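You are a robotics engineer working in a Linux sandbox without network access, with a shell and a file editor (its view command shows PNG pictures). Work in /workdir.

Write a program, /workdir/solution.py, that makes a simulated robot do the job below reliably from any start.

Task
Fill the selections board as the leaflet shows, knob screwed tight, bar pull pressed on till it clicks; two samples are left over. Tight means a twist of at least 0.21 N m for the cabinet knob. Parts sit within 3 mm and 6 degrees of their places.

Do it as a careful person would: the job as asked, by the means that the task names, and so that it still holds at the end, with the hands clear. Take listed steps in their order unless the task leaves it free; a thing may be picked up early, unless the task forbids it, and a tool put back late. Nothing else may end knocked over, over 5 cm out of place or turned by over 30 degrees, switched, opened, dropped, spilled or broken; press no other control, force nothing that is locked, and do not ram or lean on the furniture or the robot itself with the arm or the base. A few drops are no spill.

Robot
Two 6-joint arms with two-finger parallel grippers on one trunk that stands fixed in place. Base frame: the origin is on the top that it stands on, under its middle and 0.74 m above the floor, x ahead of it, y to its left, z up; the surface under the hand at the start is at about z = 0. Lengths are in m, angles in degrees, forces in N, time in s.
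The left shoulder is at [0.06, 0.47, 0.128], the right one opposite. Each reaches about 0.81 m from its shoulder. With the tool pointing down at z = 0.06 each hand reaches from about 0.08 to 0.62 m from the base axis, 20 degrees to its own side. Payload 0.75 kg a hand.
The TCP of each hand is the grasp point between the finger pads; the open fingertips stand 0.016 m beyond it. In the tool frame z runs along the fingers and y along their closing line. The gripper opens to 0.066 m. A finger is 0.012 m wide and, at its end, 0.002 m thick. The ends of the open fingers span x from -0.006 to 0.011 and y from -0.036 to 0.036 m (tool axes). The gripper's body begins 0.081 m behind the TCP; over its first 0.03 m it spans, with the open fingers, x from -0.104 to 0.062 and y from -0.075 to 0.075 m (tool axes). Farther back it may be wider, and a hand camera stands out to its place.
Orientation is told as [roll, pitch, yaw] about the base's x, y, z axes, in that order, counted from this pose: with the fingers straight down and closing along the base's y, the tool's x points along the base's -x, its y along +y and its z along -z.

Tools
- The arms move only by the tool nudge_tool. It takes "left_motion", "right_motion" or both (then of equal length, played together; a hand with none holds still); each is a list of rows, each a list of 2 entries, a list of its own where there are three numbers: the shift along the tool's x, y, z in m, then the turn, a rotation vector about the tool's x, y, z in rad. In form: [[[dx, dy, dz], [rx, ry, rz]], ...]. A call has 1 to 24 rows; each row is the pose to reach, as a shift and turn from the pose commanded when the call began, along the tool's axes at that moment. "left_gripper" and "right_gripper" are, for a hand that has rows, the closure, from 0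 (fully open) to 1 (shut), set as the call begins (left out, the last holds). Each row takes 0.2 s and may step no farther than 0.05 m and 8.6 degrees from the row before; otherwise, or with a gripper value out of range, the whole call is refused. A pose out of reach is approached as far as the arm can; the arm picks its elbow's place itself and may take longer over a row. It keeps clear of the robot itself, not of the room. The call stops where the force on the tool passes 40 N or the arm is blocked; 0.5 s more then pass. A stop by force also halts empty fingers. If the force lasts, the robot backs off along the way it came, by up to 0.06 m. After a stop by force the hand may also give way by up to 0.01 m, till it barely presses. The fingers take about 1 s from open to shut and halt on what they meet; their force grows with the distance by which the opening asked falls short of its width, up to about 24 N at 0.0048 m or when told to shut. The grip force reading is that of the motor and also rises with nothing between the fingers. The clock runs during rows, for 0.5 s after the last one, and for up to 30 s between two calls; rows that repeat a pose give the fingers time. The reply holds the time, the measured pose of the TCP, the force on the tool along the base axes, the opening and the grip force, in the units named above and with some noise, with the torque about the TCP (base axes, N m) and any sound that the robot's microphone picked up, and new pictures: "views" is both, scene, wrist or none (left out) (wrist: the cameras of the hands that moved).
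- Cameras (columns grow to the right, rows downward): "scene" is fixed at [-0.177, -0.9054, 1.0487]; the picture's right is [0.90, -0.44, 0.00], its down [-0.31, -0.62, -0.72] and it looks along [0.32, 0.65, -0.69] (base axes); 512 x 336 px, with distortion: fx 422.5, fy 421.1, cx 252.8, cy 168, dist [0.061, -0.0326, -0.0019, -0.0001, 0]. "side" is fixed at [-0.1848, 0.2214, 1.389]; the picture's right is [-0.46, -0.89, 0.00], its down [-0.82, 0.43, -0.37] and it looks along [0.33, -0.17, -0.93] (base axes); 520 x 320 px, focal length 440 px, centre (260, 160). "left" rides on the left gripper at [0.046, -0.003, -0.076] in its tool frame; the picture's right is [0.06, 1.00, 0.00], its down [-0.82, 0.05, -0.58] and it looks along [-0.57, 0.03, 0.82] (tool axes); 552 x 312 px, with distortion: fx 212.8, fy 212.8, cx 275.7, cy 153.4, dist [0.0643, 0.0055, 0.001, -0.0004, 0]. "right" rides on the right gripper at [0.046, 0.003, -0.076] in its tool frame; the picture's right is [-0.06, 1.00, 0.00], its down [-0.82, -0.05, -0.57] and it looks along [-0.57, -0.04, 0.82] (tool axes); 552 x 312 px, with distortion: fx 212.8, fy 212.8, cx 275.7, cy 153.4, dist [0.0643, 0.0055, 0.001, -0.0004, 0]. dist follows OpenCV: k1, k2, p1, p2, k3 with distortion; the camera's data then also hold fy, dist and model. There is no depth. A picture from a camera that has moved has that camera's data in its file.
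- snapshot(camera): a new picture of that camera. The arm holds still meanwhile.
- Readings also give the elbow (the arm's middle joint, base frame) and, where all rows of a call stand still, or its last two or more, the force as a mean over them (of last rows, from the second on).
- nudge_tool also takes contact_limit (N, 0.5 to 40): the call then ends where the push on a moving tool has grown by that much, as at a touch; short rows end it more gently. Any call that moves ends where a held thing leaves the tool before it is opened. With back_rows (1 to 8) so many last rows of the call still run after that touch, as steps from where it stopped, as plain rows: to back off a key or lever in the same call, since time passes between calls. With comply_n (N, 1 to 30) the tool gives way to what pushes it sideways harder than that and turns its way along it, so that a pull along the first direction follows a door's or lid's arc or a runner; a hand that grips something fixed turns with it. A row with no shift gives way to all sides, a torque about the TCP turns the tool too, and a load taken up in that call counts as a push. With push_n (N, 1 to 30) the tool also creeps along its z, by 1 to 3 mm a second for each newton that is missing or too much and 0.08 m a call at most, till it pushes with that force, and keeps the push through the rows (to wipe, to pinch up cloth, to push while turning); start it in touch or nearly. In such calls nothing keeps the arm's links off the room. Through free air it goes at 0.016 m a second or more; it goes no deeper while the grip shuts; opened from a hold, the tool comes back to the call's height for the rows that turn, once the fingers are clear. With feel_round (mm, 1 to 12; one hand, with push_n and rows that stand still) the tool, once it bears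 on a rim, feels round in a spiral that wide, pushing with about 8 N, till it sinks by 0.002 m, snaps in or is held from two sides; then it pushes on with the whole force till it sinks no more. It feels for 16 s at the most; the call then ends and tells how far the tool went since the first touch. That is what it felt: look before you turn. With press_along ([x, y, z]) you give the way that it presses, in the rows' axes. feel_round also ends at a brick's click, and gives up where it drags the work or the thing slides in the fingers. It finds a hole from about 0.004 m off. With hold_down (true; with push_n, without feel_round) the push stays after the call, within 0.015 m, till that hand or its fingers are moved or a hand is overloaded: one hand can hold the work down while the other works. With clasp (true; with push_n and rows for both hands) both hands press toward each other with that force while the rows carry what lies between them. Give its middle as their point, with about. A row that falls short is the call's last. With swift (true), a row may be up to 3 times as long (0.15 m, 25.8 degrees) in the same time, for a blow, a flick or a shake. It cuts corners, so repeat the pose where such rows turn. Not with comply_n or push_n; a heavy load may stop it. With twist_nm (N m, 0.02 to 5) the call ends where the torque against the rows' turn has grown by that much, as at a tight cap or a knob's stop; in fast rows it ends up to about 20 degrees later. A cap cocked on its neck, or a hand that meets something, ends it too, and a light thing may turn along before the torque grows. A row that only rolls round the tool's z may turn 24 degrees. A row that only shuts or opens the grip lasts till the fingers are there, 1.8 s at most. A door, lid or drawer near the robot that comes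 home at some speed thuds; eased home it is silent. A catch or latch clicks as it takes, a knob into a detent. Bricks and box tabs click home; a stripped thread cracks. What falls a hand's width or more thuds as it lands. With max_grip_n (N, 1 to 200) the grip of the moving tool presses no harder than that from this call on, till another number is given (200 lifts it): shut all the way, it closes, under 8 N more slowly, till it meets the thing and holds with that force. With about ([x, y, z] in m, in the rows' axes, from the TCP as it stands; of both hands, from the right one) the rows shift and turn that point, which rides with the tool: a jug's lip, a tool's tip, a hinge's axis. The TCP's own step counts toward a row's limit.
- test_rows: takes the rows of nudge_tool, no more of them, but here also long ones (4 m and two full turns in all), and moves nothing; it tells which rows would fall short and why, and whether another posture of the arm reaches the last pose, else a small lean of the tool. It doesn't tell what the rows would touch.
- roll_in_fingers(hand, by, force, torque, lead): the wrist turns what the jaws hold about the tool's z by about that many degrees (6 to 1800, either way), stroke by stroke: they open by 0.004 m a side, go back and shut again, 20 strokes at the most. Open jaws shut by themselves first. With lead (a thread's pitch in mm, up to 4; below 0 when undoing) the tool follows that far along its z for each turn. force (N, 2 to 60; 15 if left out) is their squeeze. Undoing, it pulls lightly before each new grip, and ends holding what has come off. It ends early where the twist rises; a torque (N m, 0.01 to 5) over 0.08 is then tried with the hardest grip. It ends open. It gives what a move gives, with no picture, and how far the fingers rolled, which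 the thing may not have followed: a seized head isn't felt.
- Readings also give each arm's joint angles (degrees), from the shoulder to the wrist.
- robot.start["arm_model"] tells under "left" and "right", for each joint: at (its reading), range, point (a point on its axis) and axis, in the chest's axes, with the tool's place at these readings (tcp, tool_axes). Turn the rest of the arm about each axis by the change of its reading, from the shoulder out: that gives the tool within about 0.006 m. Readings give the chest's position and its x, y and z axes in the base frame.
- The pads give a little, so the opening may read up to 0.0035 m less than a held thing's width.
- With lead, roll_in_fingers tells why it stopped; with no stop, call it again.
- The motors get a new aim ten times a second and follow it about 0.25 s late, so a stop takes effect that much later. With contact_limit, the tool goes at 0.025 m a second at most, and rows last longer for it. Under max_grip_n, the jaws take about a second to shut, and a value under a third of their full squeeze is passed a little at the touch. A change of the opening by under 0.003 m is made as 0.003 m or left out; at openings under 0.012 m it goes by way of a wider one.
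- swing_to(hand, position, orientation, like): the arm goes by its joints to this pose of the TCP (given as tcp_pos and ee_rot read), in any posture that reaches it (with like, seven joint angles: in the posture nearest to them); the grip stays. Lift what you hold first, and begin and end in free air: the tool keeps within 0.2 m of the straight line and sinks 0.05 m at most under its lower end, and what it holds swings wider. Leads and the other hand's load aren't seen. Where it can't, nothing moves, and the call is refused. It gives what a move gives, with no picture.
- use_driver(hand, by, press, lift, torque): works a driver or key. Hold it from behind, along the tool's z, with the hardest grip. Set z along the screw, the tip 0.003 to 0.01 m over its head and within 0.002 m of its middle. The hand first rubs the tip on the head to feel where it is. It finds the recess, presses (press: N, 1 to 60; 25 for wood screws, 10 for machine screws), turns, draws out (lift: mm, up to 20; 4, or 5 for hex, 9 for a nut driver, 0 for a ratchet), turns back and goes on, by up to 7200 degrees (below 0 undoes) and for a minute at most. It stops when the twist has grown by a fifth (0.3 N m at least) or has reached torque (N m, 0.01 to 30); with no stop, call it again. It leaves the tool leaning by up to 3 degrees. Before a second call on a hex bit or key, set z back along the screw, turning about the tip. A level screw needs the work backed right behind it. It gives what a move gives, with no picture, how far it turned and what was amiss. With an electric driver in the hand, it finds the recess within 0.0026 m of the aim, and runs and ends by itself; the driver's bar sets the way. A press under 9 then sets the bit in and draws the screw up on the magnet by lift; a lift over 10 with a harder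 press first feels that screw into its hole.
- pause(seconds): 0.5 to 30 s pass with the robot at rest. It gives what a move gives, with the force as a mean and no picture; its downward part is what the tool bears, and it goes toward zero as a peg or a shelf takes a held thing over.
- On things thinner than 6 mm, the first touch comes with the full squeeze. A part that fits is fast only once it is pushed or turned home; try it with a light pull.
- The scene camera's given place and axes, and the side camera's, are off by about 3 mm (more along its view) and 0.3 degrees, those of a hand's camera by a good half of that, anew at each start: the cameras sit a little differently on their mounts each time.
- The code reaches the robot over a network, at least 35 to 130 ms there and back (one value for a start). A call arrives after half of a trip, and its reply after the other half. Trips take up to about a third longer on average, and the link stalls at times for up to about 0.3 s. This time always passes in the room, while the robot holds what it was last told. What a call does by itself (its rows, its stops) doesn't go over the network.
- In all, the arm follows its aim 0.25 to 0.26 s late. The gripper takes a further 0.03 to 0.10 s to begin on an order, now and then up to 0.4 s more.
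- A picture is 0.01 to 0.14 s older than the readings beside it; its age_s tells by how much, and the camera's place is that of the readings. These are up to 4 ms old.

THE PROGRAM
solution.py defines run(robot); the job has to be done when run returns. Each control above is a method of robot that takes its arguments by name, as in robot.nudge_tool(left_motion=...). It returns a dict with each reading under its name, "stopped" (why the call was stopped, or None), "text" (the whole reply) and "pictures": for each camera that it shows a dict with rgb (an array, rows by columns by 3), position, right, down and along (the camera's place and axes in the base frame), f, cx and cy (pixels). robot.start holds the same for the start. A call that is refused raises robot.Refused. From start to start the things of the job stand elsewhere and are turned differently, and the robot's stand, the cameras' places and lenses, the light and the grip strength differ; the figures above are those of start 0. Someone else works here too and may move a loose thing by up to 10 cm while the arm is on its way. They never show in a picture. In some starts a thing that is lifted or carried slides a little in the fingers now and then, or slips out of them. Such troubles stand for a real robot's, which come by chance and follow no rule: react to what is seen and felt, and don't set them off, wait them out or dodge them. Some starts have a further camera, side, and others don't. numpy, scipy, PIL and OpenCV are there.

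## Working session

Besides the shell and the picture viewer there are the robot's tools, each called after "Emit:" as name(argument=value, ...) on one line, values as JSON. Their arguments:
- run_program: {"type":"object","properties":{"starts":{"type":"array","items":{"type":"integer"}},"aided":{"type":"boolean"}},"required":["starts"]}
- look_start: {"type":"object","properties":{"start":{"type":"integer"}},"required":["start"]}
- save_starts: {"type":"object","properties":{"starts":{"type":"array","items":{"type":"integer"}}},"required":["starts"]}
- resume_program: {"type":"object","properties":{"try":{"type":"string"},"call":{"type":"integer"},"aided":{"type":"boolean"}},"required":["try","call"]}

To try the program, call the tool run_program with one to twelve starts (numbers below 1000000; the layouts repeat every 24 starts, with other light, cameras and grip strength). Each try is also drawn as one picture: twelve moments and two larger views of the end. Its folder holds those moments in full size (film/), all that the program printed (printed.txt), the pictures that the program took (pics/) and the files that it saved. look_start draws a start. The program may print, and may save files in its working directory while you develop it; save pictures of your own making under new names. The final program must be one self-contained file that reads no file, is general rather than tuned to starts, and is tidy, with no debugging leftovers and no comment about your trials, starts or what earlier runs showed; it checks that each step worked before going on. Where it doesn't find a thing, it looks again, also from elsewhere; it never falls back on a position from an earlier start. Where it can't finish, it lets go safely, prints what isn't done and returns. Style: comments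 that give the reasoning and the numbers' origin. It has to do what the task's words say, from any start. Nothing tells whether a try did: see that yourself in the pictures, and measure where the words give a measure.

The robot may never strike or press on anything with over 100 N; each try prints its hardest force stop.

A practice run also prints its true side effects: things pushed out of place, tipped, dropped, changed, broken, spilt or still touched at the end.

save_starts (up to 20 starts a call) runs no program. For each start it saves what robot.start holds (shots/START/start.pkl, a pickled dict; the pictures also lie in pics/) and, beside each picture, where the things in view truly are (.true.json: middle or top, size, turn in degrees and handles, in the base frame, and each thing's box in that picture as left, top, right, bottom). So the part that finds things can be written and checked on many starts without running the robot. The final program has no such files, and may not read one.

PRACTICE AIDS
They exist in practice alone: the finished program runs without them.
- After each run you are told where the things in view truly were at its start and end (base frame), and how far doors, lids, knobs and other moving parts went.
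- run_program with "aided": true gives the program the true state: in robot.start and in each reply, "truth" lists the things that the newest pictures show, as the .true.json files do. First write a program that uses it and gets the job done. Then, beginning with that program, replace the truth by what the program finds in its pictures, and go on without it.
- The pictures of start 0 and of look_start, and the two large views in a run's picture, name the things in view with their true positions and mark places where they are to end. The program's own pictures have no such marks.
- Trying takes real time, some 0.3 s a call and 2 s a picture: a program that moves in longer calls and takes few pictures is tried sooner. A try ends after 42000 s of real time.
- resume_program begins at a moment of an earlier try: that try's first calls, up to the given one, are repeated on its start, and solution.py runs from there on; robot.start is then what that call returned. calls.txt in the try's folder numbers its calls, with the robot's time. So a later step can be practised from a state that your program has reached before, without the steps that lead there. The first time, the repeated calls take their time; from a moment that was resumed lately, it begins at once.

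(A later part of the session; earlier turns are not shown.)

```bash
cd /workdir && cat src/70_job.py
```

```text
# --------------------------------------------------------------------------------------
# The job
# --------------------------------------------------------------------------------------
ORDER = [*RECESSES, "backplate", "knob", "pull"]  # as the leaflet numbers its steps

# The height at which a part meets its recess, stud or pins, and how far below that it counts as
# in: about half of what it sinks by a light push. The knob sinks 4 mm, then its thread holds it up.
ENTRY = {"backplate": (STUD_TOP, 10 * MM), "knob": (STUD_TOP, 1.6 * MM), "pull": (PIN_TOP, 4 * MM),
         **dict.fromkeys(RECESSES, (BOARD_TOP, 2.5 * MM))}

# Poses of the left tool, mirrored for the right one, as x, y, z in the base frame, yaw and lean.
PARK = (0.34, 0.42, 0.25, 0, 0)
FIRST_LOOKS = [(0.22, 0.10, 0.24, -25, 0), (0.20, 0.04, 0.28, -10, 0), (0.26, 0.20, 0.28, -60, 0)]
SURVEY = [(0.30, 0.42, 0.28, 60, 0), (0.44, 0.33, 0.28, 0, 15), (0.40, 0.20, 0.28, -35, 20),
          (0.36, 0.33, 0.28, 0, 5), (0.26, 0.30, 0.28, 0, 0), (0.17, 0.26, 0.28, 0, -5),
          (0.12, 0.23, 0.28, 0, -20), (0.14, 0.24, 0.28, -90, 10), (0.24, 0.24, 0.28, -165, 0)]

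# Looks at the board that set the joints' errors apart: the point looked at in mm, the tool's
# yaw, lean and roll, and the camera's distance.
BOARD_LOOKS = [((-20, 40), -70, 15, 0, 0.26), ((-40, 30), -30, 5, 12, 0.22), ((-50, 60), 10, 15, 0, 0.22),
               ((0, 80), -110, 5, -10, 0.22), ((-40, 60), -70, 25, 15, 0.19),
               ((-40, 90), -45, -5, -12, 0.19), ((20, 60), -90, 0, 10, 0.2)]

STROKE = 276 * DEG  # of the wrist on the knob: three calls of 23 slow rows

# Where to try a part, in mm along the tool's x and y, while it won't go in. The recesses leave
# 0.4 mm a side, and a part's place in the fingers is least certain along x.
OFFSETS = [(0, 0), (0, 0), (0.7, 0), (-0.7, 0), (0, 0.7), (0, -0.7), (1.4, 0), (-1.4, 0)]


def station(hand, x, y, z, yaw, lean):
    return hand.base() @ pose([x, hand.outward * y, z], tool_axes(hand.outward * yaw * DEG, lean * DEG))


def looking(hand, at, yaw, lean, roll, distance):
    """The tool's pose that has a point of the board in the picture's upper part, above the fingers."""
    axes = turn(2, hand.outward * yaw * DEG) @ turn(0, hand.outward * roll * DEG) @ tool_axes(0, lean * DEG)
    eye = apply(hand.mount(), distance * unit(np.array([[0, -0.46, 1]])))[0]
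    return pose([at[0] * MM, hand.outward * at[1] * MM, BOARD_TOP] - axes @ eye, axes)


def level_spread(shift, angle):
    """How far off a look at the board may be that has slid by this much, but still lies level."""
    return np.array([shift, shift, 0.7 * MM, 0.15 * DEG, 0.15 * DEG, angle])


def add_sighting(hand, view, shift, angle):
    """Refine a hand's errors on a picture of the board, taken from about where it thinks."""
    mount, share = fit_fingers(view, hand.camera_read, hand.width)
    if share > 0.6:
        hand.finger_shifts.append((mount - hand.camera_read)[:3, 3])
    camera, information, share = fit_board(view, view.pose, np.repeat([shift, angle], 3),
                                           view.pose[:3, 3] + 0.1 * view.pose[:3, 2])
    if share > 0.6:
        hand.sightings.append((view.joints, camera, information))
        hand.calibrate()
    return share > 0.6


def calibrate(hand):
    """Find the board, and from several looks at it the errors of this arm and its camera."""
    for first in FIRST_LOOKS:
        hand.forget()
        hand.move(hand.arc(station(hand, *first)))
        views = [hand.look()]
        hand.base_guess = inverse(locate_board(views[0], pose()))
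        views[0].pose = hand.base_guess @ views[0].pose
        if not add_sighting(hand, views[0], 12 * MM, 2.5 * DEG):
            continue
        for look in BOARD_LOOKS:
            goal = looking(hand, *look)
            if hand.reaches(goal) > 4 * DEG:
                hand.move(hand.arc(goal))
                views.append(hand.look())
                doubt = 3 if len(hand.sightings) < 4 else 1
                add_sighting(hand, views[-1], doubt * 2 * MM, doubt * 0.5 * DEG)
        log('calibrated', hand.side, hand.calibrate(), hand.base()[:3, 3] * 1000)  #D
        if (hand.calibrate() < 2).sum() >= 5:  # residuals in units of their expected size
            for view in views:
                view.pose = hand.tool_at(view.joints) @ hand.mount()
            hand.table = table_colour(views)
            return
    raise Trouble(f"the {hand.side} hand's camera does not find the board")


class Job:
    def __init__(self, robot):
        self.hands = [Hand(robot, side) for side in ("left", "right")]
        self.scene = self.planner = None
        self.surveys = 0
        self.done = []

    def prepare(self):
        for hand in self.hands[::-1]:
            hand.move(hand.arc(station(hand, *PARK)))
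        for hand in self.hands:
            calibrate(hand)
            hand.move(hand.arc(station(hand, *PARK)))
        self.scene = Scene(self.hands)
        self.planner = Planner(self.scene, self.hands)
        self.survey()

    # ---- getting about ----
    def travel(self, hand, goal, must=False):
        path = self.planner.route(hand, goal) or must and self.planner.route(hand, goal, must=True)
        if not path:
            raise Trouble(f"the {hand.side} arm finds no clear way")
        hand.move(path)

    def park(self, hand):
        if np.linalg.norm(difference(station(hand, *PARK), hand.aim)) > 0.01:
            self.travel(hand, station(hand, *PARK), True)

    def make_way(self, hand):
        for other in self.hands:
            if other is not hand:
                self.park(other)

    def possible(self, hold):
        """Whether the hand can get to a hold, and to the poses round it that an approach may aim at."""
        self.make_way(hold.hand)
        around = [shifted(hold.tool, [x, y, -3 * MM]) for x, y in rectangle(7 * MM, 7 * MM)]
        return self.planner.route(hold.hand, above(hold.tool, way=hold.way), around) is not None

    def withdraw(self, hand, opening):
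        """Open, and draw back along the fingers."""
        hand.open(opening)
        hand.lift(-hand.aim[:3, 2])
        if hand.adrift:
            hand.regain()

    # ---- looking ----
    def survey(self):
        """Look over the whole table with both hands, each time from slightly different places."""
        views = []
        vary = np.array([15 * MM, 15 * MM, 0, 20, 0]) * np.sin(self.surveys * np.array([2, 4, 0, 2, 0]))
        self.surveys += 1
        for hand in self.hands:
            self.make_way(hand)
            hand.open()
            for look in SURVEY:
                path = self.planner.route(hand, station(hand, *(look + vary)))
                if path is None: log('survey skips', hand.side, look)  #D
                if path is not None:
                    hand.move(path)
                    views.append(hand.look())
        self.scene.read_survey(views)
        log_survey(self.scene)  #D

    def find_board(self):
        """Find the board from above, in case it has been moved by more than a close look can follow."""
        for hand in self.hands:
            self.make_way(hand)
            for look in FIRST_LOOKS:
                path = self.planner.route(hand, station(hand, *look))
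                if path is None:
                    continue
                hand.move(path)
                view = hand.look()
                for guess in (self.scene.board, locate_board(view, hand.base())):
                    camera, _, share = fit_board(view, inverse(guess) @ view.pose,
                                                 level_spread(12 * MM, 3 * DEG), np.zeros(3),
                                                 self.scene.seated())
                    log('find board', mmd(difference(view.pose @ inverse(camera), self.scene.board)), share)  #D
                    if share > 0.6:
                        self.scene.board = view.pose @ inverse(camera)
                        return
        raise Trouble("the board is not to be seen")

    def sight_loose(self, hand, part, reach):
        """Find a part anew near where it was. Returns the tool's pose at the picture."""
        view = hand.look()
        tilted = abs(part.pose[2, :3]).max() < np.cos(2 * DEG)
        found, score = fit_resting(part, [view], part.pose, reach, 3 * DEG * tilted)
        log('loose', part.name, mmd(difference(found, part.pose)), round(score, 2), fit=(part.name, found))  #D
        if score < 0.7 * FOUND:  # one close look has shade and fingers in it; bare table gives under 0.4
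            raise Trouble(f"the {part.name} is not where it was")
        part.pose = found
        return view.tool

    def sight_held(self, hand, view):
        """Measure how the part sits in the fingers. The pads leave it free only in their plane."""
        part, expected = hand.held, view.tool @ hand.first_grip
        pads = view.tool @ pose(PAD - 4 * MM * UP)
        spread = np.array([2 * MM, 0.5 * MM, 2 * MM, 0.5 * DEG, 3 * DEG, 0.7 * DEG])
        # Over its backplate the knob's outline is brass on brass, but its bevels show well.
        creases = part.name == "knob"
        last = match_edges(part, [view], expected, pads, spread, view.tool @ hand.grip, creases=creases)
        # A wider search finds a part that has slid. Shadows can mislead it, so it has to do better.
        slid = search_edges(part, [view], last[0], pads, spread * [1.25, 0, 1.5, 0, 1.3, 0])
        slid = match_edges(part, [view], expected, pads, spread, slid, creases=creases)
        merits = [edge_and_colour_scores(part, [view], T, T[None])[0] for T in (last[0], slid[0])]
        hand.grip = inverse(view.tool) @ (slid[0] if merits[1] > merits[0] + 0.02 else last[0])
        log('  held', mmd(difference(hand.grip, hand.first_grip)), np.array(merits), np.array([last[1], slid[1]]), fit=(part.name, view.tool @ hand.grip))  #D
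        if max(last[1], slid[1]) > 0.8:
            return
        # With so much of its outline unexplained, it may have tipped right over between the pads.
        for angle in (-30 * DEG, 30 * DEG):
            tipped = search_edges(part, [view], stepped(expected, pads, [0, 0, 0, 0, angle, 0]), pads,
                                  spread * [1.5, 0, 1.5, 0, 2.7, 0])
            tipped, share = match_edges(part, [view], tipped, pads, spread)
            if (share > 0.9 and np.linalg.norm(difference(tipped, expected)[3:]) > 18 * DEG
                    and edge_and_colour_scores(part, [view], tipped, tipped[None])[0] > max(merits)):
                hand.grip = inverse(view.tool) @ tipped
                raise Trouble(f"the {part.name} has tipped in the fingers")

    def sight_board(self, view, part, at, fresh):
        """Measure the board's pose near a part's seat, past that part at its pose at.

        The board is loose, and an arm's errors differ from place to place."""
        board = self.scene.board
        if fresh:
            board = flat_pose(*board[:2, 3], 0, yaw_of(board))
        blockers = self.scene.seated() + [(part.body, inverse(board) @ at)]
        for doubt in (4, 12) if fresh else (1, 4, 12):
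            camera, _, share = fit_board(view, inverse(board) @ view.pose,
                                         level_spread(doubt * MM, doubt / 4 * DEG),
                                         self.scene.seat(part)[:3, 3], blockers)
            log('  board', doubt, mmd(difference(view.pose @ inverse(camera) @ self.scene.seat(part), self.scene.seat(part))), round(share, 2))  #D
            if share > 0.5:
                self.scene.board = view.pose @ inverse(camera)
                return
        raise Trouble("the board does not show as expected")

    def sight_seated(self, hand, part, height=0.0):
        """Whether a part that the hand has just left is at its seat, or this high over it.

        One look cannot tell a part that is high from one that is near, so it takes two."""
        scene, seat = self.scene, above(self.scene.seat(part), height)
        views, start = [], hand.aim
        for step in np.array([[0, 0, 0], [70, 0, -15], [25, 60, -15], [25, -60, -15]]) * MM:
            if views:
                path = self.planner.route(hand, start @ pose(step))
                if path is None:
                    continue
                hand.move(path)
            view = hand.look()
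            self.sight_board(view, part, scene.board @ seat, True)
            view.pose = inverse(scene.board) @ view.pose
            views.append(view)
            log('  at', fit=(part.name, scene.board @ seat)); DATA[-1]['in_board'] = view.pose  #D
            if len(views) == 2:
                break
        sunk = BOARD_TOP - RECESS_FLOOR if part.name in RECESSES else 1 * MM
        spread = np.array([1.5 * MM, 1.5 * MM, 3 * MM, 4 * DEG, 4 * DEG, DEG * (part.period > 0)])
        fits = []
        for guess in (seat, match_colour(part, views, above(seat, 2 * MM), seat, spread)[0]):
            found, share = match_edges(part, views, guess, guess, spread, sunk=sunk)
            fits.append((share + colour_scores(part, views, found, found[None])[0], found))
            log('  fit', mmd(difference(found, seat)), round(share, 2), round(fits[-1][0], 2))  #D
        score, found = max(fits, key=lambda fit: fit[0])
        rise, aside = part.off(found, seat)
        log('seated', part.name, mmd(difference(found, seat)), round(score, 2), 'rise', round(rise * 1000, 1), truth(part.name), fit=(part.name, scene.board @ found))  #D
        if score < FOUND:
            part.seated = False
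            raise Trouble(f"the {part.name} has not stayed at its place")
        part.pose = scene.board @ found
        # A part that has caught on a recess's rim is 6 mm high there.
        return rise < 3.5 * MM and aside < 2.5 * MM

    # ---- handling ----
    def take(self, part, hold):
        """Pick a part up. Tells False if it lies so differently that the plan no longer holds."""
        hand, grasp = hold.hand, hold.grasp
        part.pose = hold.pose
        hand.open(hold.opening)
        self.travel(hand, above(hold.tool, way=hold.way))
        # First with the fingertips 6 mm over the part, which somebody may have moved meanwhile.
        hover = (apply(part.pose, part.body.corners)[:, 2].max() + 6 * MM
                 - apply(hold.tool, finger_points(hold.opening))[:, 2].min())
        descent = Descent(hand, hold.way)
        descent.rehearse(above(hold.tool, hover + 4 * MM, hold.way))
        self.sight_loose(hand, part, 7 * MM)
        change = difference(part.pose, hold.pose)
        if np.linalg.norm(change[:2]) > 8 * MM or np.linalg.norm(change[3:]) > 8 * DEG:
            hand.lift(hold.way)
            return False
        descent.rehearse(above(part.pose @ grasp.tool, hover, hold.way), 1.5 * MM, 3)
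        for _ in range(4):
            descent.rehearse(part.pose @ grasp.tool)
            tool = self.sight_loose(hand, part, 1.5 * MM)
            miss = difference(inverse(tool) @ part.pose, inverse(grasp.tool))
            if np.linalg.norm(miss[:3]) < 1.8 * MM:
                break
        log('take', part.name, hand.side, mmd(miss), descent.count)  #D
        if np.linalg.norm(miss[:3]) > 4 * MM:
            raise Trouble(f"the fingers do not get down round the {part.name}")
        hand.shut()
        if not -4 * MM < hand.width - part.width < 1.5 * MM:
            raise Trouble(f"the fingers have not got hold of the {part.name}")
        # Shutting has centred and squared the part between the pads.
        hand.grip = hand.first_grip = moved(inverse(grasp.tool), miss * [1, 0, 1, 0, 1, 0])
        hand.held, hand.source = part, hold
        hand.source.pose = part.pose
        log('way out', self.planner.way_out(hand) * 1000)  #D
        hand.lift(hold.way, self.planner.way_out(hand))
        return True

    def put(self, hold):
        """Set the held part down on the table."""
        hand, part = hold.hand, hold.hand.held
        # A part that has slid or tipped is set on its lowest corner, from where it settles by itself.
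        goal = hold.pose @ inverse(hand.first_grip)
        goal = above(goal, part.lowest(hold.pose) - part.lowest(goal @ hand.grip))
        self.travel(hand, above(goal, way=hold.way))
        descent = Descent(hand, hold.way)
        descent.rehearse(above(goal, 12 * MM, hold.way), MM, 3)
        descent.to(above(goal, -3 * MM))  # far from the board, heights are known to about 3 mm
        part.pose = hold.pose
        log('put', part.name, mmd(difference(hand.tool @ hand.grip, hold.pose)))  #D
        self.withdraw(hand, hold.opening)

    def set_in(self, hold):
        """Bring the held part into its recess, or onto its stud or pins, and let it go.

        Returns how high over its seat it was left."""
        hand, part, scene = hold.hand, hold.hand.held, self.scene
        seat = pose(scene.seat(part)[:3, 3], (inverse(scene.board) @ hold.pose)[:3, :3])
        entry, depth = ENTRY[part.name][0] - seat[2, 3], ENTRY[part.name][1]
        # With the backplate any lower, the fingertips would touch the door.
        lowest = 3 * MM if part.name == "backplate" else -2 * MM

        def goal(height, offset=(0, 0)):
            return scene.board @ above(seat, height) @ inverse(hand.grip) @ pose([*offset, 0])

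        def height():
            return (inverse(scene.board) @ hand.tool @ hand.grip)[2, 3] - seat[2, 3]

        def measure(fresh):
            view = hand.look()
            self.sight_held(hand, view)
            self.sight_board(view, part, view.tool @ hand.grip, fresh)
            return view.tool

        self.travel(hand, goal(entry + 25 * MM))
        measure(True)
        descent = Descent(hand)
        descent.rehearse(goal(entry + 8 * MM))
        for offset in np.array(OFFSETS) * MM:
            # Rehearse to 3 mm over the entry until the part arrives true, then go on down.
            for _ in range(4):
                descent.to(goal(entry + 3 * MM, offset))
                tool = measure(False)
                descent.learn(tool)
                miss = difference(tool @ hand.grip, goal(entry + 3 * MM, offset) @ hand.grip)
                log(' hover', mmd(miss))  #D
                if (np.hypot(*miss[:2]) < 0.5 * MM and abs(miss[2]) < MM
                        and (abs(miss[5]) < 0.3 * DEG or not part.period)):
                    break
            unloaded, aim = hand.force[2], goal(entry - 2 * MM, offset)
            descent.to(aim)
            log('landed', mmd(difference(hand.tool @ hand.grip, goal(entry) @ hand.grip)), hand.force, unloaded)  #D
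            for _ in range(16):
                if hand.force[2] > unloaded + 8 or height() < lowest or hand.push(aim, 2 * MM):
                    break
            log('pushed', part.name, mmd(difference(hand.tool @ hand.grip, goal(entry) @ hand.grip)), hand.force, hand.heard)  #D
            view = hand.look()
            self.sight_held(hand, view)  # a part that has caught may have slid up in the fingers
            log_true(self, hand, view, part, scene.board @ above(seat, entry))  #D
            rise, aside = part.off(hand.tool @ hand.grip, scene.board @ seat)
            log('  rise', round((rise - entry) * 1000, 1), round(aside * 1000, 1))  #D
            if rise < entry - depth and aside < 3 * MM:
                if part.name == "knob":
                    for _ in range(3):
                        hand.roll(FIRST_TURN / 3, 8 * DEG)
                left = max(height(), 0)
                part.pose = scene.board @ above(seat, left)
                self.withdraw(hand, hold.opening)
                return left
            # A fast lift swerves, and would drag the board if the part is in after all.
            for _ in range(12):
                if height() > entry + 2 * MM or hand.push(aim, -3 * MM):
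                    break
            if hand.adrift:
                hand.regain()
        raise Trouble(f"the {part.name} does not go into its place")

    def bring(self, part):
        """Take a part to its seat, by way of the table where it needs a new grip."""
        for _ in range(6):
            if part.pose is None:
                raise Trouble(f"the {part.name} is not to be seen")
            taking, giving, final = self.planner.next_move(part, self.possible)
            hand = taking.hand
            log('plan', part.name, taking.hand.side, round(taking.cost, 1), 'lean', lean_of(taking.tool), lean_of(giving.tool), 'open', mmd([taking.opening, giving.opening]), final, taking.hand.joints_for(np.array([taking.tool, giving.tool])).ravel() // DEG)  #D
            if not self.take(part, taking):
                continue
            if not final:
                self.put(giving)
                continue
            self.sight_held(hand, hand.look())
            hand.heard = ""
            height = self.set_in(giving)
            # The knob and the pull stay high until they are made fast.
            if self.sight_seated(hand, part, height * (part.name in ("knob", "pull"))):
                part.seated = True
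                return
        raise Trouble(f"the {part.name} is no nearer to its place")

    # ---- making fast ----
    def hover_over(self, part, hold, descent, height):
        """Bring a hand to this height over its hold on a seated part, and move the hold with the board."""
        hand, board = hold.hand, self.scene.board
        self.make_way(hand)
        hand.open(hold.opening)
        self.travel(hand, above(hold.tool, height + 20 * MM))
        self.sight_board(hand.look(), part, board @ self.scene.seat(part), True)
        hold.tool = self.scene.board @ inverse(board) @ hold.tool
        descent.rehearse(above(hold.tool, height), 0.7 * MM, 3)

    def press(self, part):
        """Press on a seated part's middle with the shut fingers till it snaps."""
        # The fingertips lie across the pull's bar, so that they cannot slip off it.
        hold = self.planner.best_at_seat(part, [Grasp([0, 0, part.height / MM], tool_axes(90 * DEG))])
        hand, hold.opening, descent = hold.hand, 0.0, Descent(hold.hand)
        self.hover_over(part, hold, descent, 14 * MM)
        descent.to(above(hold.tool, 4 * MM))
        hand.heard, start = "", hand.aim
        for _ in range(30):
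            # The arm yields about 1 mm for each newton. A push fit takes up to 25 N, and friction
            # adds to the reading; at that force only the steering goes on.
            stopped = hand.push(hold.tool, 2 * MM * (hand.force[2] < 33))
            log(' press', mmd(difference(hand.tool, hold.tool)), hand.force, hand.heard)  #D
            if stopped or "snap" in hand.heard:
                break
        hand.move(hand.line(start, 5 * MM) + hand.line(above(start), 10 * MM, start))
        if hand.adrift:
            hand.regain()
        hand.open()
        return hand

    def run_down(self, hand, twists):
        """One stroke on the knob. Tells whether it has turned stiff; else its twists are noted.

        A stop comes 0.3 s late, so the stroke is slow, and the grip so light that it slips
        rather than wrench the thread."""
        for _ in range(3):
            stopped = hand.roll(STROKE / 3, 4 * DEG, twist_nm=0.1)
            log(' stroke', stopped, round(hand.twist, 3), hand.width, hand.force, truth('knob'))  #D
            if stopped or hand.twist > np.median(twists) + 0.12:
                return True
            twists.append(hand.twist)
        return False

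    def last_turn(self, hand, friction):
        """Turn the knob on in small steps. Tells whether it came up tight."""
        twists = [0.0]
        for _ in range(60):
            hand.roll(0.7 * DEG, DEG)
            twists.append(hand.twist - friction)
            # About twice the twist asked for, since a knob holds a fifth less than it was done up
            # with. It takes two readings, as a single one can be 0.1 N m too high.
            if min(twists[-2:]) > 0.4:
                break
        log(' twists', friction, np.array(twists))  #D
        # A weak grip slips before that mark. This is still well over the 0.21 N m asked for.
        return np.minimum(twists[1:], twists[:-1]).max() > 0.27

    def screw_tight(self, knob):
        hold = self.planner.best_at_seat(knob, grasps(knob))
        hand, descent = hold.hand, Descent(hold.hand)
        hold.tool = hold.tool @ flat_pose(0, 0, 0, -STROKE / 2 - hand.wound(hold.tool))
        stiff, twists = False, [0.06]  # about what the wrist's own friction reads as
        for _ in range(20):  # it has about 5 mm to go, at 1 mm a turn
            self.hover_over(knob, hold, descent, 28 * MM)
            descent.rehearse(above(hold.tool, 2.5 * MM), MM, 3)
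            log(' regrip', mmd(difference(hand.tool, hold.tool)))  #D
            hand.shut(200 if stiff else 12)
            if not -4.5 * MM < hand.width - knob.width < 1.5 * MM:
                raise Trouble("the fingers have not got hold of the knob")
            tight = stiff and self.last_turn(hand, max(np.median(twists), 0.06))
            stiff = not stiff and self.run_down(hand, twists)
            log(' after', mmd(difference(hand.tool, hold.tool)), truth('knob'))  #D
            self.withdraw(hand, hold.opening)
            if tight:
                return hand
        raise Trouble("the knob turns without coming tight")

    def make_fast(self, part):
        if part.name == "knob":
            if not self.sight_seated(self.screw_tight(part), part):
                raise Trouble("the knob is tight but not down on its backplate")
        elif part.name == "pull" and not any("snap" in hand.heard for hand in self.hands):
            hand = self.press(part)
            if "snap" not in hand.heard:
                raise Trouble("the pull has not clicked")
            if not self.sight_seated(hand, part):
                raise Trouble("the pull has clicked but does not sit right")

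    # ---- the whole ----
    def let_go(self):
        """Put back whatever is held, and bring both hands clear."""
        for hand in self.hands:
            if hand.held:
                hand.regain()
                try:
                    self.put(hand.source)
                except MISHAPS:
                    self.set_down(hand)
            elif hand.aim[2, 3] < 0.1 or hand.adrift:
                hand.open(hand.width + 12 * MM)
                hand.regain()
                hand.play(hand.line(highest(hand, hand.aim, max(hand.aim[2, 3] + 30 * MM, 70 * MM)), 10 * MM))
        for hand in self.hands:
            self.park(hand)

    def set_down(self, hand):
        """As a last resort, lower what is held till it touches something, and leave it there."""
        while hand.held and (hand.tool @ hand.grip)[2, 3] > 0:
            if hand.play(hand.line(above(hand.aim, -15 * MM), 3 * MM), contact_limit=12):
                break
        self.withdraw(hand, hand.width + 12 * MM)

    def take_stock(self, part):
        """After a trouble, find out anew where things are."""
        self.let_go()
        self.find_board()
        if part.seated:
            hold = self.planner.best_at_seat(part, grasps(part))
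            hold.hand.open()
            self.travel(hold.hand, above(hold.tool, 50 * MM))
            self.sight_seated(hold.hand, part, 2 * MM)
        else:
            self.survey()

    def fit(self, part):
        for attempt in range(6):
            try:
                if attempt:
                    self.take_stock(part)
                if not part.seated:
                    self.bring(part)
                self.make_fast(part)
                self.done.append(part.name)
                return
            except MISHAPS as trouble:
                log('TROUBLE', trouble, truth(part.name), '' if isinstance(trouble, Trouble) else traceback.format_exc())  #D
                print(f"{part.name}: {trouble}")
        raise Trouble(f"the {part.name} could not be fitted, and the later steps have to wait for it")


def run(robot):
    job = Job(robot)
    try:
        job.prepare()
        for name in ORDER:
            job.fit(job.scene.parts[name])
    except MISHAPS as trouble:
        print(f"Giving up: {trouble}")
    try:
        job.let_go()
    except MISHAPS as trouble:
        print(f"The hands are not clear: {trouble}")
    left = [name for name in ORDER if name not in job.done]
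    print("Not done: " + ", ".join(left) if left else "The board is filled.")
```

```bash
cd /workdir && cat src/48_scene.py src/45_search.py
```

```text
# --------------------------------------------------------------------------------------
# The scene: where everything is. Poses are told in the frame that the board had at first.
# --------------------------------------------------------------------------------------
BOARD_SLAB = Body(prism(rectangle(*BOARD_SIZE), BOARD_TOP), spacing=8 * MM)
DOOR = Body(prism(DOOR_RIM, DOOR_TOP), spacing=5 * MM)
STUD_AND_PINS = Body(prism(STUD + regular(6 * MM, 4), STUD_TOP),
                     *(prism(PINS + [x, 0] + regular(6 * MM, 4), PIN_TOP) for x in (-POST, POST)))

# The robot's own fixed pieces: a mast, and a foot and turret per arm. The foot is a low plate,
# but the controller keeps the hand out of the space over it up to the turret.
MAST = Body(prism(regular(0.105, 12), 0.04), prism(regular(0.07, 12), 0.5), spacing=10 * MM)
ARM_FOOT = Body(prism(regular(0.204, 8), 0.09), prism(regular(0.1, 12), 0.17), spacing=10 * MM)

FOUND = 1.0  # the score of fit_resting from which a part counts as seen; a good view gives 1.6


def overlap(one, other):
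    """Whether either of two bodies, each given with its pose, has its middle in or at the other."""
    return any(a.distances(apply(inverse(at_a) @ at_b, b.middle[None]))[0] < 3 * MM
               for (a, at_a), (b, at_b) in ((one, other), (other, one)))


class Scene:
    def __init__(self, hands):
        self.parts = make_parts()
        self.board = pose()
        self.leaflet = None
        # The arms' ideas of the base differ by up to 15 mm; each one's holds best beside its own foot.
        self.robot = [(MAST, hands[0].base())] + [
            (ARM_FOOT, hand.base() @ pose(hand.chain.shoulder * [1, 1, 0])) for hand in hands]
        self.footholds = []  # where things have been seen to stand on the table
        self.inland = np.zeros(PLAN.shape[:2])  # each cell's distance from anything but sure table

    def seat(self, part):
        """Where a part belongs, in the board's own frame."""
        if part.name in RECESSES:
            return pose([*np.array(RECESSES[part.name][0]) * MM, RECESS_FLOOR])
        return pose({"backplate": [*STUD, STUD_FOOT], "knob": [*STUD, STUD_FOOT + 10 * MM],
                     "pull": [*PINS, DOOR_TOP]}[part.name])

    def seated(self):
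        """The bodies that are on the board for good, with their poses in its frame."""
        return [(part.body, self.seat(part)) for part in self.parts.values() if part.seated]

    def board_bodies(self):
        return [(body, self.board @ T) for body, T in
                [(BOARD_SLAB, pose()), (DOOR, pose()), (STUD_AND_PINS, pose())] + self.seated()]

    def obstacles(self, but=None):
        loose = [(part.body, part.pose) for part in self.parts.values()
                 if part.pose is not None and not part.seated and part is not but]
        leaflet = [] if self.leaflet is None else [(LEAFLET, self.leaflet)]
        return self.robot + self.board_bodies() + loose + leaflet

    def plan_heights(self, bodies):
        """The height of the tallest of these bodies over each cell of the plan."""
        heights = np.zeros(PLAN.shape[:2], np.float32)
        pieces = [apply(T, corners) for body, T in bodies for corners in body.pieces]
        for corners in sorted(pieces, key=lambda corners: corners[:, 2].max()):
            paint_hull(heights, corners, corners[:, 2].max())
        return heights

    def read_survey(self, views):
        """Find the leaflet and all loose parts anew in pictures that cover the table."""
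        leaflet, score = locate_leaflet(views)
        if score > 0.3:
            self.leaflet = leaflet
        tall = self.robot + ([] if self.leaflet is None else [(LEAFLET, self.leaflet)])
        if self.leaflet is not None:
            for view in views:
                hide(view, LEAFLET, self.leaflet)  # it has pictures of the parts on it
        support = self.plan_heights([entry for entry in self.board_bodies() if entry[0] is not STUD_AND_PINS])
        loose = [part for part in self.parts.values() if not part.seated]
        chances = plan_maps(views, {part.colour for part in loose} | {"table"}, support + 16 * MM)
        free = self.plan_heights(tall) == 0
        taken = [(body, self.board @ T) for body, T in self.seated()]
        candidates = []
        for part in loose:
            part.pose = None
            for rest in [*part.rests, part.fallen] if part.handled else part.rests:
                for at, yaw in plan_matches(part, rest, chances[part.colour], free, 5):
                    candidates += self.tries_at(part, views, flat_pose(*at, 0, yaw) @ rest, support)
        # The best matches go first, and two parts never share a place.
        for score, part, T in sorted(candidates, key=lambda entry: -entry[0]):
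            if (score > FOUND and part.pose is None
                    and not any(overlap((part.body, T), other) for other in taken)):
                part.pose = T
                part.score = score  #D
                taken.append((part.body, T))
        self.candidates = candidates  #D
        self.map_table(chances["table"])

    def map_table(self, chance):
        """The floor can have the table's colour, so the table is sure only between what stands on it."""
        self.footholds += [T[:3, 3] for _, T in self.obstacles()]
        between = np.zeros(PLAN.shape[:2], np.uint8)
        paint_hull(between, np.array(self.footholds), 1)
        known = cv2.dilate(self.plan_heights(self.obstacles()), np.ones((13, 13), np.uint8)) > 0
        table = known | (cv2.blur(chance, (5, 5)) > 0.35)
        self.inland = between * CELL * cv2.distanceTransform(np.uint8(table), cv2.DIST_L2, 5)

    def free_places(self, part):
        """Places on the table with room for a part, well away from its edges, and that room."""
        free = np.uint8(self.plan_heights(self.obstacles(part)) == 0)
        room = np.minimum(CELL * cv2.distanceTransform(free, cv2.DIST_L2, 5), self.inland - 40 * MM)
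        room = room[::8, ::8] - np.linalg.norm(part.body.corners[:, :2], axis=1).max()
        return PLAN[::8, ::8][room > 10 * MM], room[room > 10 * MM]

    def tries_at(self, part, views, T, support):
        """Fits of a part near T: level on the table, and at any height and tilt on the board."""
        middle = apply(T, part.body.middle[None])[0]
        near = np.linalg.norm(PLAN - middle[:2], axis=-1) < 20 * MM
        under = support[near]
        starts = [shifted(T, UP * under[abs(under - height) < 6 * MM].max())
                  for height in np.unique(np.round(under, 2))]
        if np.ptp(under) > 10 * MM:  # it may have slid off the step and lean against it
            uphill = unit((under - under.mean()) @ PLAN[near])
            leaning = moved(T, [0, 0, 0, *30 * DEG * np.cross([*uphill, 0], UP)], middle)
            starts += [shifted(leaning, UP * (under.min() - part.lowest(leaning)))]
        tries = []
        for start in starts:
            chosen = best_views(views, apply(start, part.body.middle[None])[0])
            found, score = fit_resting(part, chosen, start, 4 * MM, 8 * DEG if under.any() else 0)
            # A wrong shape fits by sinking into the table; a right one is within 2 mm of it.
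            tries.append((score - (min(part.lowest(found), 0) / (10 * MM)) ** 2, part, found))
        return tries


# --------------------------------------------------------------------------------------
# Finding things in a set of pictures
# --------------------------------------------------------------------------------------
# The leaflet is an A3 sheet that leans back by 27 degrees on a prop. Its frame has the origin
# under the middle of the sheet's lower edge; the body is the whole tent.
LEAFLET_WIDTH, LEAFLET_SLOPE = 0.42, np.array([0.132, 0.0, 0.265])
LEAFLET = Body(stack((rectangle(0.193, LEAFLET_WIDTH) + [0.0965, 0], 0),
                     (rectangle(2 * MM, LEAFLET_WIDTH) + LEAFLET_SLOPE[:2], LEAFLET_SLOPE[2])),
               spacing=10 * MM)

CELL = 3 * MM
PLAN = np.stack(np.meshgrid(np.arange(-0.42, 0.44, CELL), np.arange(-0.68, 0.68, CELL),
                            indexing="ij"), axis=-1)


def paint_hull(plan, points, value):
    cells = np.round((points[:, :2] - PLAN[0, 0])[:, ::-1] / CELL).astype(np.int32)
    cv2.fillConvexPoly(plan, cv2.convexHull(cells), float(value))


def locate_leaflet(views):
    """The leaflet's pose, from where white paper meets the table, and how well that shows."""
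    slope, across = unit(LEAFLET_SLOPE), np.linspace(-0.2, 0.2, 30)
    rising = np.linspace(0.01, 0.2, 14)
    border = np.vstack([np.c_[0 * across, across, 0 * across]]
                       + [rising[:, None] * slope + [0, side * LEAFLET_WIDTH / 2, 0] for side in (-1, 1)])
    inward = np.repeat([slope, [0, 1, 0], [0, -1, 0]], [30, 14, 14], axis=0)
    guess = flat_pose(0.19, 0, 0, 0)  # only the middle of the search, which spans the whole table

    def score(steps, number):
        poses = moved(guess, steps @ np.eye(6)[[0, 1, 5]])
        depth = max(3 * MM, 20 * MM * 0.6**number)
        sums, counts = np.zeros((2, len(steps), len(border)))
        for view in views:
            inner, outer = (view.project(apply(poses, border + k * depth * inward)) for k in (1, -1))
            clear = view.clear(inner) & view.clear(outer)
            for paper in ("marble", "ash"):  # in the light, and in shade
                sums += (view.chance(paper, inner) - view.chance(paper, outer)) * clear
            counts += clear
        return (sums / (counts + 0.5)).mean(axis=1)

    step = evolve(score, np.array([0.06, 0.1, 12 * DEG]), 8, 2500, 400)
    return moved(guess, step @ np.eye(6)[[0, 1, 5]]), score(step[None], 8)[0]


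def hide(view, body, T):
    """Mask the pixels that a body covers."""
    local = apply(inverse(view.pose) @ T, body.points)
    uv = view.pixels(local[local[:, 2] > 0.2 * np.linalg.norm(local, axis=1)])
    if len(uv):
        cv2.fillConvexPoly(view.hidden, cv2.convexHull(np.round(uv).astype(np.int32)), 1)


def worth(view, points):
    """How well a view shows these places: near and from above is best."""
    sight = view.pose[:3, 3] - points
    distance = np.linalg.norm(sight, axis=-1)
    return view.clear(view.project(points)) * np.clip(sight[..., 2] / distance, 0, 1) ** 3 / distance


def plan_maps(views, colours, heights):
    """The chance of each colour over the table's plan, at these heights, as all views see it."""
    points = np.dstack([PLAN, np.broadcast_to(heights, PLAN.shape[:2])])
    sums, total = dict.fromkeys(colours, 0.0), 0.3
    for view in views:
        uv, weight = view.project(points), worth(view, points)
        total = total + weight
        for colour in colours:
            sums[colour] = sums[colour] + weight * view.chance(colour, uv)
    return {colour: np.float32(sums[colour] / total) for colour in colours}


def plan_matches(part, rest, chance, free, count):
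    """The free places and the yaws at which the part's plan best rings a patch of this chance."""
    period = part.period if abs(rest[2, 2]) > 0.5 else 2 * np.pi
    half = int(part.body.radius / CELL) + 6
    yaws, responses = np.arange(0, max(period, 1e-3) - 1e-6, 12 * DEG), []
    for yaw in yaws:
        inside = np.zeros((2 * half + 1, 2 * half + 1), np.uint8)
        for corners in part.body.pieces:
            cells = apply(flat_pose(0, 0, 0, yaw) @ rest, corners)[:, 1::-1] / CELL + half
            cv2.fillConvexPoly(inside, cv2.convexHull(np.round(cells * 16).astype(np.int32)), 1, shift=4)
        ring = cv2.dilate(inside, cv2.getStructuringElement(cv2.MORPH_ELLIPSE, (9, 9))) - inside
        # The ring counts double, so that the border of a large patch, such as an arm, is no match.
        kernel = np.float32(inside / inside.sum() - 2 * (ring / ring.sum()))
        responses.append(cv2.filter2D(chance, -1, kernel) * free)
    response, which, matches = np.max(responses, axis=0), np.argmax(responses, axis=0), []
    while len(matches) < count and response.max() > 0.1:
        cell = np.unravel_index(response.argmax(), response.shape)
        matches.append((PLAN[cell], yaws[which[cell]]))
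        response[np.linalg.norm(PLAN - PLAN[cell], axis=-1) < 35 * MM] = 0
    if period and not part.period:  # a round part that has toppled has too round a plan to show its yaw
        return [(at, yaw) for at, _ in matches for yaw in yaws[::3]]
    return matches


def hole_shows(part, views, T):
    """From 0 to 1, how clearly the middle of a part's top is darker than its surroundings."""
    rings = [np.c_[regular(across, 12), np.full(12, part.height)] for across in (3 * MM, 17 * MM)]
    contrasts = []
    for view in views:
        uv = view.project(apply(T, np.array(rings)))
        if view.clear(uv).all():
            inner, outer = sample(view.opponents, uv)[..., 0]
            contrasts.append(1 - inner.min() / (np.percentile(outer, 25) + 0.02))
    return np.clip((np.mean(contrasts) - 0.1) / 0.2, 0, 1) if contrasts else 0.5


def fit_resting(part, views, T, reach, tilt=0.0):
    """The pose within about reach of T of a part at rest, and a score from 0 to 2."""
    frame = pose(apply(T, part.body.middle[None])[0])
    yaw = 6 * DEG if part.period else 15 * DEG * (abs(T[2, 2]) < 0.5)
    # In a single view, colour alone cannot tell a part that is high from one that is near.
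    rise = 1.5 * MM * (len(views) > 1) + 0.02 * tilt
    T, _ = match_colour(part, views, T, frame, np.array([reach, reach, rise, tilt, tilt, yaw]))
    frame = pose(apply(T, part.body.middle[None])[0])
    T, share = match_edges(part, views, T, frame, np.array([4 * MM, 4 * MM, 3 * MM, tilt, tilt, yaw]))
    score = share + colour_scores(part, views, T, T[None])[0]
    if part.name in ("backplate", "knob", "yellow") and T[2, 2] > 0.5:  # alike but for the plate's hole
        score -= 0.6 * abs(hole_shows(part, views, T) - (part.name == "backplate"))
    return T, score


def best_views(views, at, count=4):
    """The views that show the surroundings of a place best."""
    ring = at + np.c_[regular(50 * MM, 8), np.zeros(8)]
    worths = np.array([worth(view, ring).mean() for view in views])
    return [views[k] for k in np.argsort(-worths)[:count] if worths[k] > 0.25 * worths.max()]
```

```bash
cd /workdir && cat src/40_parts.py
```

```text
# --------------------------------------------------------------------------------------
# The parts: their colours and shapes, and fitting them to pictures
# --------------------------------------------------------------------------------------
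# Mean and spread of log brightness, warmth and greenness, each against the table's own.
# Taken that way they hold for every camera and light. Shade makes the first spread wide.
COLOURS = {
    "table": ((-0.15, 0.01, 0.0), (0.3, 0.04, 0.012)),
    "board": ((-0.4, -0.25, -0.05), (0.3, 0.04, 0.015)),
    "other": ((-0.5, 0.0, 0.0), (1.0, 0.5, 0.15)),
    "oak": ((-0.33, 0.41, 0.03), (0.22, 0.08, 0.02)),
    "walnut": ((-0.95, 0.31, -0.05), (0.22, 0.08, 0.02)),
    "marble": ((0.0, -0.14, -0.04), (0.22, 0.04, 0.012)),
    "granite": ((-1.35, -0.1, -0.06), (0.35, 0.09, 0.025)),
    "ash": ((-0.5, -0.12, -0.04), (0.18, 0.04, 0.012)),
    "teal": ((-0.58, -0.72, 0.21), (0.25, 0.15, 0.05)),
    "orange": ((-0.47, 0.68, -0.08), (0.25, 0.13, 0.025)),
    "green": ((-0.5, -0.08, 0.18), (0.25, 0.05, 0.025)),
    "blue": ((-0.85, -0.72, -0.1), (0.3, 0.1, 0.025)),
    "yellow": ((-0.35, 0.74, 0.25), (0.22, 0.09, 0.025)),
    "pink": ((-0.33, 0.17, -0.19), (0.22, 0.07, 0.025)),
    "brass": ((-0.6, 0.7, 0.16), (0.4, 0.12, 0.025)),
}


def table_colour(views):
    """The logs of the table's colour, from the pictures' steep looks at the board's surroundings."""
    grid = np.mgrid[-0.16:0.16:0.01, -0.35:0.35:0.01, 0:1].reshape(3, -1).T
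    grid = grid[(abs(grid[:, :2]) > np.array(BOARD_SIZE) / 2 + 15 * MM).any(axis=1)]
    values = []
    for view in views:
        uv = view.project(grid)
        steep = view.clear(uv) & (unit(view.pose[:3, 3] - grid)[:, 2] > 0.6)
        values.append(sample(view.logs(), uv[None])[0][steep])
    return np.median(np.concatenate(values), axis=0)


def read_colours(view, table):
    """Give a view the chance of each colour at each pixel, and channels for finding edges."""
    logs = cv2.GaussianBlur(view.logs(), (0, 0), 0.7) - np.float32(table)
    fits = {}
    for name, (mean, spread) in COLOURS.items():
        distance = (((logs - np.float32(mean)) / np.float32(spread)) ** 2).sum(axis=-1)
        fits[name] = (1 + distance / 5) ** -4 / np.float32(np.prod(spread))
    total = sum(fits.values())
    # Glare pales the glossy parts, brass can look like oak, and yellow in shade like brass.
    passes_for = {"teal": {"other": 0.7}, "orange": {"other": 0.5}, "yellow": {"brass": 0.5},
                  "brass": {"oak": 0.7, "other": 0.4}}
    if view.pose[2, 3] < 0.2:  # this low, the gripper's shadow makes marble as grey as ash
        passes_for["marble"] = {"ash": 1.0}
    for name, fit in fits.items():
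        kindred = sum(share * fits[kin] for kin, share in passes_for.get(name, {}).items())
        view.chances[name] = np.uint8(255 * (fit + kindred) / total + 0.5)
    r, g, b = np.moveaxis(view.rgb.astype(np.float32) / np.float32(np.exp(table[0])), -1, 0)
    view.opponents = np.dstack([(r + g + b) / 3, 1.5 * (r - b), 2 * g - r - b])


class Body:
    """A union of convex pieces, each given by rings of corners, anticlockwise, from below."""

    def __init__(self, *pieces, spacing=2.5 * MM):
        self.pieces = [grid.reshape(-1, 3) for grid in pieces]
        self.corners = np.concatenate(self.pieces)
        self.low, self.high = self.corners.min(axis=0), self.corners.max(axis=0)
        self.middle = (self.low + self.high) / 2
        self.radius = np.linalg.norm(self.corners - self.middle, axis=1).max()
        rows, self.planes = [], []
        for grid, corners in zip(pieces, self.pieces):
            ahead = np.roll(grid, -1, axis=1)
            walls = unit(np.cross(ahead[1:] - grid[1:], grid[1:] - grid[:-1]))
            cap = np.broadcast_to(UP, walls[:1].shape)
            faces = np.concatenate([-cap, walls, cap])
            level = (grid, ahead, faces[:-1], faces[1:])
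            rising = (grid[:-1], grid[1:], np.roll(walls, 1, axis=1), walls)
            for group in (level, rising):
                for a, b, one, other in zip(*(x.reshape(-1, 3) for x in group)):
                    count = max(1, int(np.linalg.norm((b - a) / spacing)))
                    rows += [(a + (k + 0.5) / count * (b - a), unit(b - a), one, other)
                             for k in range(count)]
            normals = np.vstack([-UP, walls.reshape(-1, 3), UP])
            self.planes.append((normals, (corners @ normals.T).max(axis=0)))
        # Points along all edges, each with the edge's direction and the two faces that meet there.
        self.points, self.tangents, self.one, self.other = np.array(rows).transpose(1, 0, 2)

    def distances(self, points):
        """How far each point is from the body, a little less off its corners; below zero inside."""
        gaps = [(points @ normals.T - offsets).max(axis=-1) for normals, offsets in self.planes]
        return np.min(gaps, axis=0)

    def pierced(self, points, eye, beyond, margin=-0.2 * MM):
        """Whether the sight lines to points meet a piece before them, or (beyond) anywhere."""
        hit = np.zeros(len(points), bool)
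        for normals, offsets in self.planes:
            gap, rate = offsets + margin - normals @ eye, (points - eye) @ normals.T + 1e-12
            enter = np.where(rate < 0, gap / rate, 0).max(axis=1)
            leave = np.where(rate > 0, gap / rate, np.inf if beyond else 1).min(axis=1)
            hit |= enter < leave
        return hit

    def edges(self, eye):
        """The outline (label 1) and the sharp creases (label 0) as seen from eye."""
        sight = eye - self.points
        one, other = (sight * self.one).sum(axis=1) > 0, (sight * self.other).sum(axis=1) > 0
        outline = (one != other) & ~self.pierced(self.points, eye, True)
        crease = (one & other & ((self.one * self.other).sum(axis=1) < 0.9)
                  & ~self.pierced(self.points, eye, False))
        across = unit(np.cross(self.tangents, sight))
        across *= np.sign((across * (self.one + self.other)).sum(axis=1, keepdims=True))
        return Edges(self.points, self.tangents, across, outline.astype(int))[outline | crease]

    def tops(self, eye, up, gap):
        """Points gap inside the rims of the upturned faces that are seen from eye."""
        face, beside = np.vstack([self.one, self.other]), np.vstack([self.other, self.one])
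        points = np.vstack([self.points, self.points])
        cosine = (face * beside).sum(axis=1, keepdims=True)
        keep = ((face @ up > 0.8) & ((unit(eye - points) * face).sum(axis=1) > 0.2)
                & (cosine[:, 0] < 0.9))
        points = (points - gap * unit(beside - cosine * face))[keep]
        return points[~self.pierced(points, eye, False)]


def stack(*rings):
    """A piece of a body from (polygon, height) pairs."""
    return np.array([np.c_[polygon, np.full(len(polygon), z)] for polygon, z in rings])


def prism(polygon, height, foot=0.0):
    return stack((polygon, foot), (polygon, height))


def bevelled(polygon, height, bevel, foot=0.0):
    """A prism with its upper and lower edges bevelled; the polygon's corners must be alike."""
    sides = unit(np.roll(polygon, -1, axis=0) - polygon)
    before = np.roll(sides, 1, axis=0)
    inner = polygon + bevel * unit(sides - before) / np.sqrt((1 + sides[0] @ before[0]) / 2)
    return stack((inner, foot), (polygon, foot + bevel), (polygon, height - bevel), (inner, height))


def disc(diameter):
    return regular(diameter, 32)


class Part:
    """A loose thing. Its frame is that of its seated attitude, the origin under its middle."""

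    def __init__(self, name, colour, body, period, width, rests=(pose(),), narrow=None, tilts=(90, 50)):
        self.name, self.colour, self.body = name, colour, body
        self.period = period  # the turn about z after which it looks the same; 0 if round
        self.height = body.high[2]
        self.widths = width, narrow or self.height  # between the fingers, as a rule and when upset
        self.rests = rests  # the usual ways in which it lies on a level top
        # A fall can leave it upset, on its edge, head or back. Poised, it is past tipping out of that.
        self.fallen, self.poised = (self.tilted(tilt * DEG) for tilt in tilts)
        self.pose = None  # where it was last seen
        self.handled = self.seated = False

    @property
    def upset(self):
        return self.pose is not None and bool(self.pose[2, 2] < self.fallen[2, 2] + 0.35)

    @property
    def width(self):
        return self.widths[self.upset]

    def tilted(self, tilt):
        """Its pose on a level top when it is tilted over one of its long sides."""
        axes = turn(0, tilt) @ turn(2, 90 * DEG * (self.period == 60 * DEG))  # a hexagon's flats face x
        T = pose(-axes @ self.body.middle, axes)
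        return shifted(T, -self.lowest(T) * UP)

    def off(self, T, seat):
        """At T, how far its highest corner is above where it belongs, and its middle beside that."""
        gaps = apply(T, self.body.corners) - apply(seat, self.body.corners)
        return gaps[:, 2].max(), np.linalg.norm(gaps.mean(axis=0)[:2])

    def lowest(self, T):
        return apply(T, self.body.corners)[:, 2].min()

    def twins(self):
        """The turns that leave it the same, for a round part in steps of 15 degrees."""
        return flat_pose(0, 0, 0, np.arange(0, 2 * np.pi - 1e-6, self.period or 15 * DEG))


POST = 32 * MM  # from the pull's middle to each of its posts


def make_parts():
    # The bevels are those with which fits of seated parts come out at their true height.
    slab = Body(bevelled(rectangle(110 * MM, 46 * MM), 19 * MM, 0.4 * MM))
    square = Body(bevelled(rectangle(45 * MM, 45 * MM), 20 * MM, 0.8 * MM))
    hexagon = Body(bevelled(regular(42 * MM, 6), 18 * MM, 0.8 * MM))
    puck = Body(bevelled(disc(38 * MM), 18 * MM, 1.2 * MM))
    plate = Body(prism(disc(34 * MM), 10 * MM))
    head = [(disc(across * MM), z * MM) for across, z in ((30, 15.5), (32, 17.5), (32, 25.6), (26.3, 29))]
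    knob = Body(prism(disc(17.2 * MM), 16 * MM), stack(*head))
    pull = Body(bevelled(rectangle(100 * MM, 12.2 * MM), 33 * MM, 1.1 * MM, 20.2 * MM),
                *(prism(rectangle(12.8 * MM, 12.8 * MM) + [x, 0], 22 * MM) for x in (-POST, POST)),
                spacing=np.array([2.5, 0.7, 2.5]) * MM)  # its short ends have to count in a fit, too
    on_its_side = pose([0, 16.5 * MM, 6.5 * MM], turn(0, 90 * DEG))
    toppled = pose([-16 * MM, 0, 8.6 * MM], turn(1, 69 * DEG))  # on the rims of its stem and head
    parts = ([Part(name, name, slab, 180 * DEG, 46 * MM) for name in ("oak", "walnut", "ash")]
             + [Part(name, name, square, 90 * DEG, 45 * MM) for name in ("marble", "granite")]
             + [Part(name, name, hexagon, 60 * DEG, 42 * MM) for name in ("teal", "orange")]
             + [Part(name, name, puck, 0, 38 * MM) for name in ("green", "blue", "yellow", "pink")]
             + [Part("backplate", "brass", plate, 0, 34 * MM),
                Part("knob", "brass", knob, 0, 32 * MM, (pose(), toppled), 17.2 * MM, (180, 75)),
                Part("pull", "brass", pull, 180 * DEG, 13 * MM, (pose(), on_its_side), 13 * MM, (180, 125))])
    return {part.name: part for part in parts}


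def stepped(T, frame, steps):
    """T after steps that are told in, and turn about the origin of, frame."""
    return frame @ moved(pose(), steps) @ inverse(frame) @ T


def seen_edges(part, view, T):
    return part.body.edges(apply(inverse(T), view.pose[None, :3, 3])[0])


def colour_scores(part, views, T, poses):
    """For poses near T: is the part's colour just inside its top and not just outside its outline?

    The sides don't count: they lie in shade or mirror the table."""
    sums, counts, sizes = np.zeros((2, len(poses))), np.zeros((2, len(poses))), np.zeros((2, 1))
    for view in views:
        eye = apply(inverse(T), view.pose[None, :3, 3])[0]
        gap = 2.2 * np.linalg.norm(eye) / view.focal[0]  # 2.2 px clear an edge's blur
        edges = part.body.edges(eye)
        outside = (edges.points + gap * edges.outward)[edges.labels == 1]
        for k, points in enumerate((part.body.tops(eye, T[2, :3], gap), outside)):
            if len(points):
                uv = view.pixels(apply(inverse(view.pose) @ poses, points))
                clear = view.clear(uv)
                sums[k] += (view.chance(part.colour, uv) * clear).sum(axis=1)
                counts[k] += clear.sum(axis=1)
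                sizes[k] += len(points)
    inner, outer = sums / np.maximum(counts, 1)
    return (inner - outer) * np.minimum(counts / (0.25 * sizes + 1), 1).prod(axis=0)


def edge_scores(part, views, T, poses):
    """For poses near T, from 0 to 1: how much do the pictures change across the part's edges?"""
    sums, counts = np.zeros((2, len(poses)))
    for view in views:
        edges = seen_edges(part, view, T)
        _, normal = view.normals(inverse(view.pose) @ T, edges)
        uv = view.pixels(apply(inverse(view.pose) @ poses, edges.points))
        rise = np.linalg.norm(sample(view.opponents, uv + 0.6 * normal)
                              - sample(view.opponents, uv - 0.6 * normal), axis=-1)
        sums += (view.clear(uv) * rise / (rise + 0.08)).sum(axis=1)
        counts += view.clear(uv).sum(axis=1)
    return sums / np.maximum(counts, 25)


def edge_and_colour_scores(part, views, T, poses):
    return edge_scores(part, views, T, poses) + 0.3 * colour_scores(part, views, T, poses)


def search_edges(part, views, T, frame, spread):
    """The pose within about spread of T at which the part's edges and colour show best."""
    free = np.eye(6)[np.asarray(spread) > 0]
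    step = evolve(lambda steps, _: edge_and_colour_scores(part, views, T, stepped(T, frame, steps @ free)),
                  free @ spread, 5, 1500, 300)
    return stepped(T, frame, step @ free)


def match_colour(part, views, T, frame, spread, rounds=5):
    """The pose within about spread of T whose outline best rings the part's colour."""
    free = np.eye(6)[np.asarray(spread) > 0]
    step = evolve(lambda steps, _: colour_scores(part, views, T, stepped(T, frame, steps @ free)),
                  free @ spread, rounds, 100 * len(free), 40 * len(free))
    T = stepped(T, frame, step @ free)
    return T, colour_scores(part, views, T, T[None])[0]


def match_edges(part, views, T, frame, spread, start=None, sunk=-1.0, creases=False):
    """The pose within about spread of T that fits the pictures' edges, sought from start.

    With it comes the share of its outline, and of its creases if asked, that lies on an edge.
    The part's edges up to the height sunk are taken to be hidden in a recess."""
    spread = np.maximum(spread, 1e-7)
    step = np.zeros(6) if start is None else difference(inverse(frame) @ start @ inverse(T) @ frame, pose())
    for reach in (3, 2.5, 2, 1.5):
        now, matches = stepped(T, frame, step), []
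        for view in views:
            edges = seen_edges(part, view, now)
            uv, normal = view.normals(inverse(view.pose) @ now, edges)
            seen = view.clear(uv) & (edges.points[:, 2] > sunk)
            if seen.any():
                steps, rise = profiles(view.opponents, uv[seen], normal[seen], reach)
                offset, height = nearest_peak(steps, np.linalg.norm(rise, axis=-1), reach)
                matches.append((view, edges[seen], uv[seen] + offset[:, None] * normal[seen],
                                normal[seen], np.clip(height / 0.1, 0, 1) * (height > 0.035)))
        if not matches:
            return T, 0.0
        trust = np.concatenate([match[4] for match in matches])
        counted = creases | (np.concatenate([match[1].labels for match in matches]) == 1)

        def misses(steps):
            poses = stepped(T, frame, step + steps)
            return np.hstack([((view.pixels(apply(inverse(view.pose) @ poses, edges.points)) - found)
                               * normal).sum(axis=-1) for view, edges, found, normal, _ in matches])

        for _ in range(3):
            miss, jacobian = slopes(misses, 6)
            weight = trust / (1 + (miss / (0.35 * reach)) ** 2)
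            step = step - np.linalg.solve(jacobian.T @ (jacobian * weight[:, None]) + np.diag(spread**-2),
                                          jacobian.T @ (weight * miss) + step / spread**2)
        share = ((abs(miss) < 0.9) & (trust > 0) & counted).sum() / max(counted.sum(), 25)
    return stepped(T, frame, step), share
```

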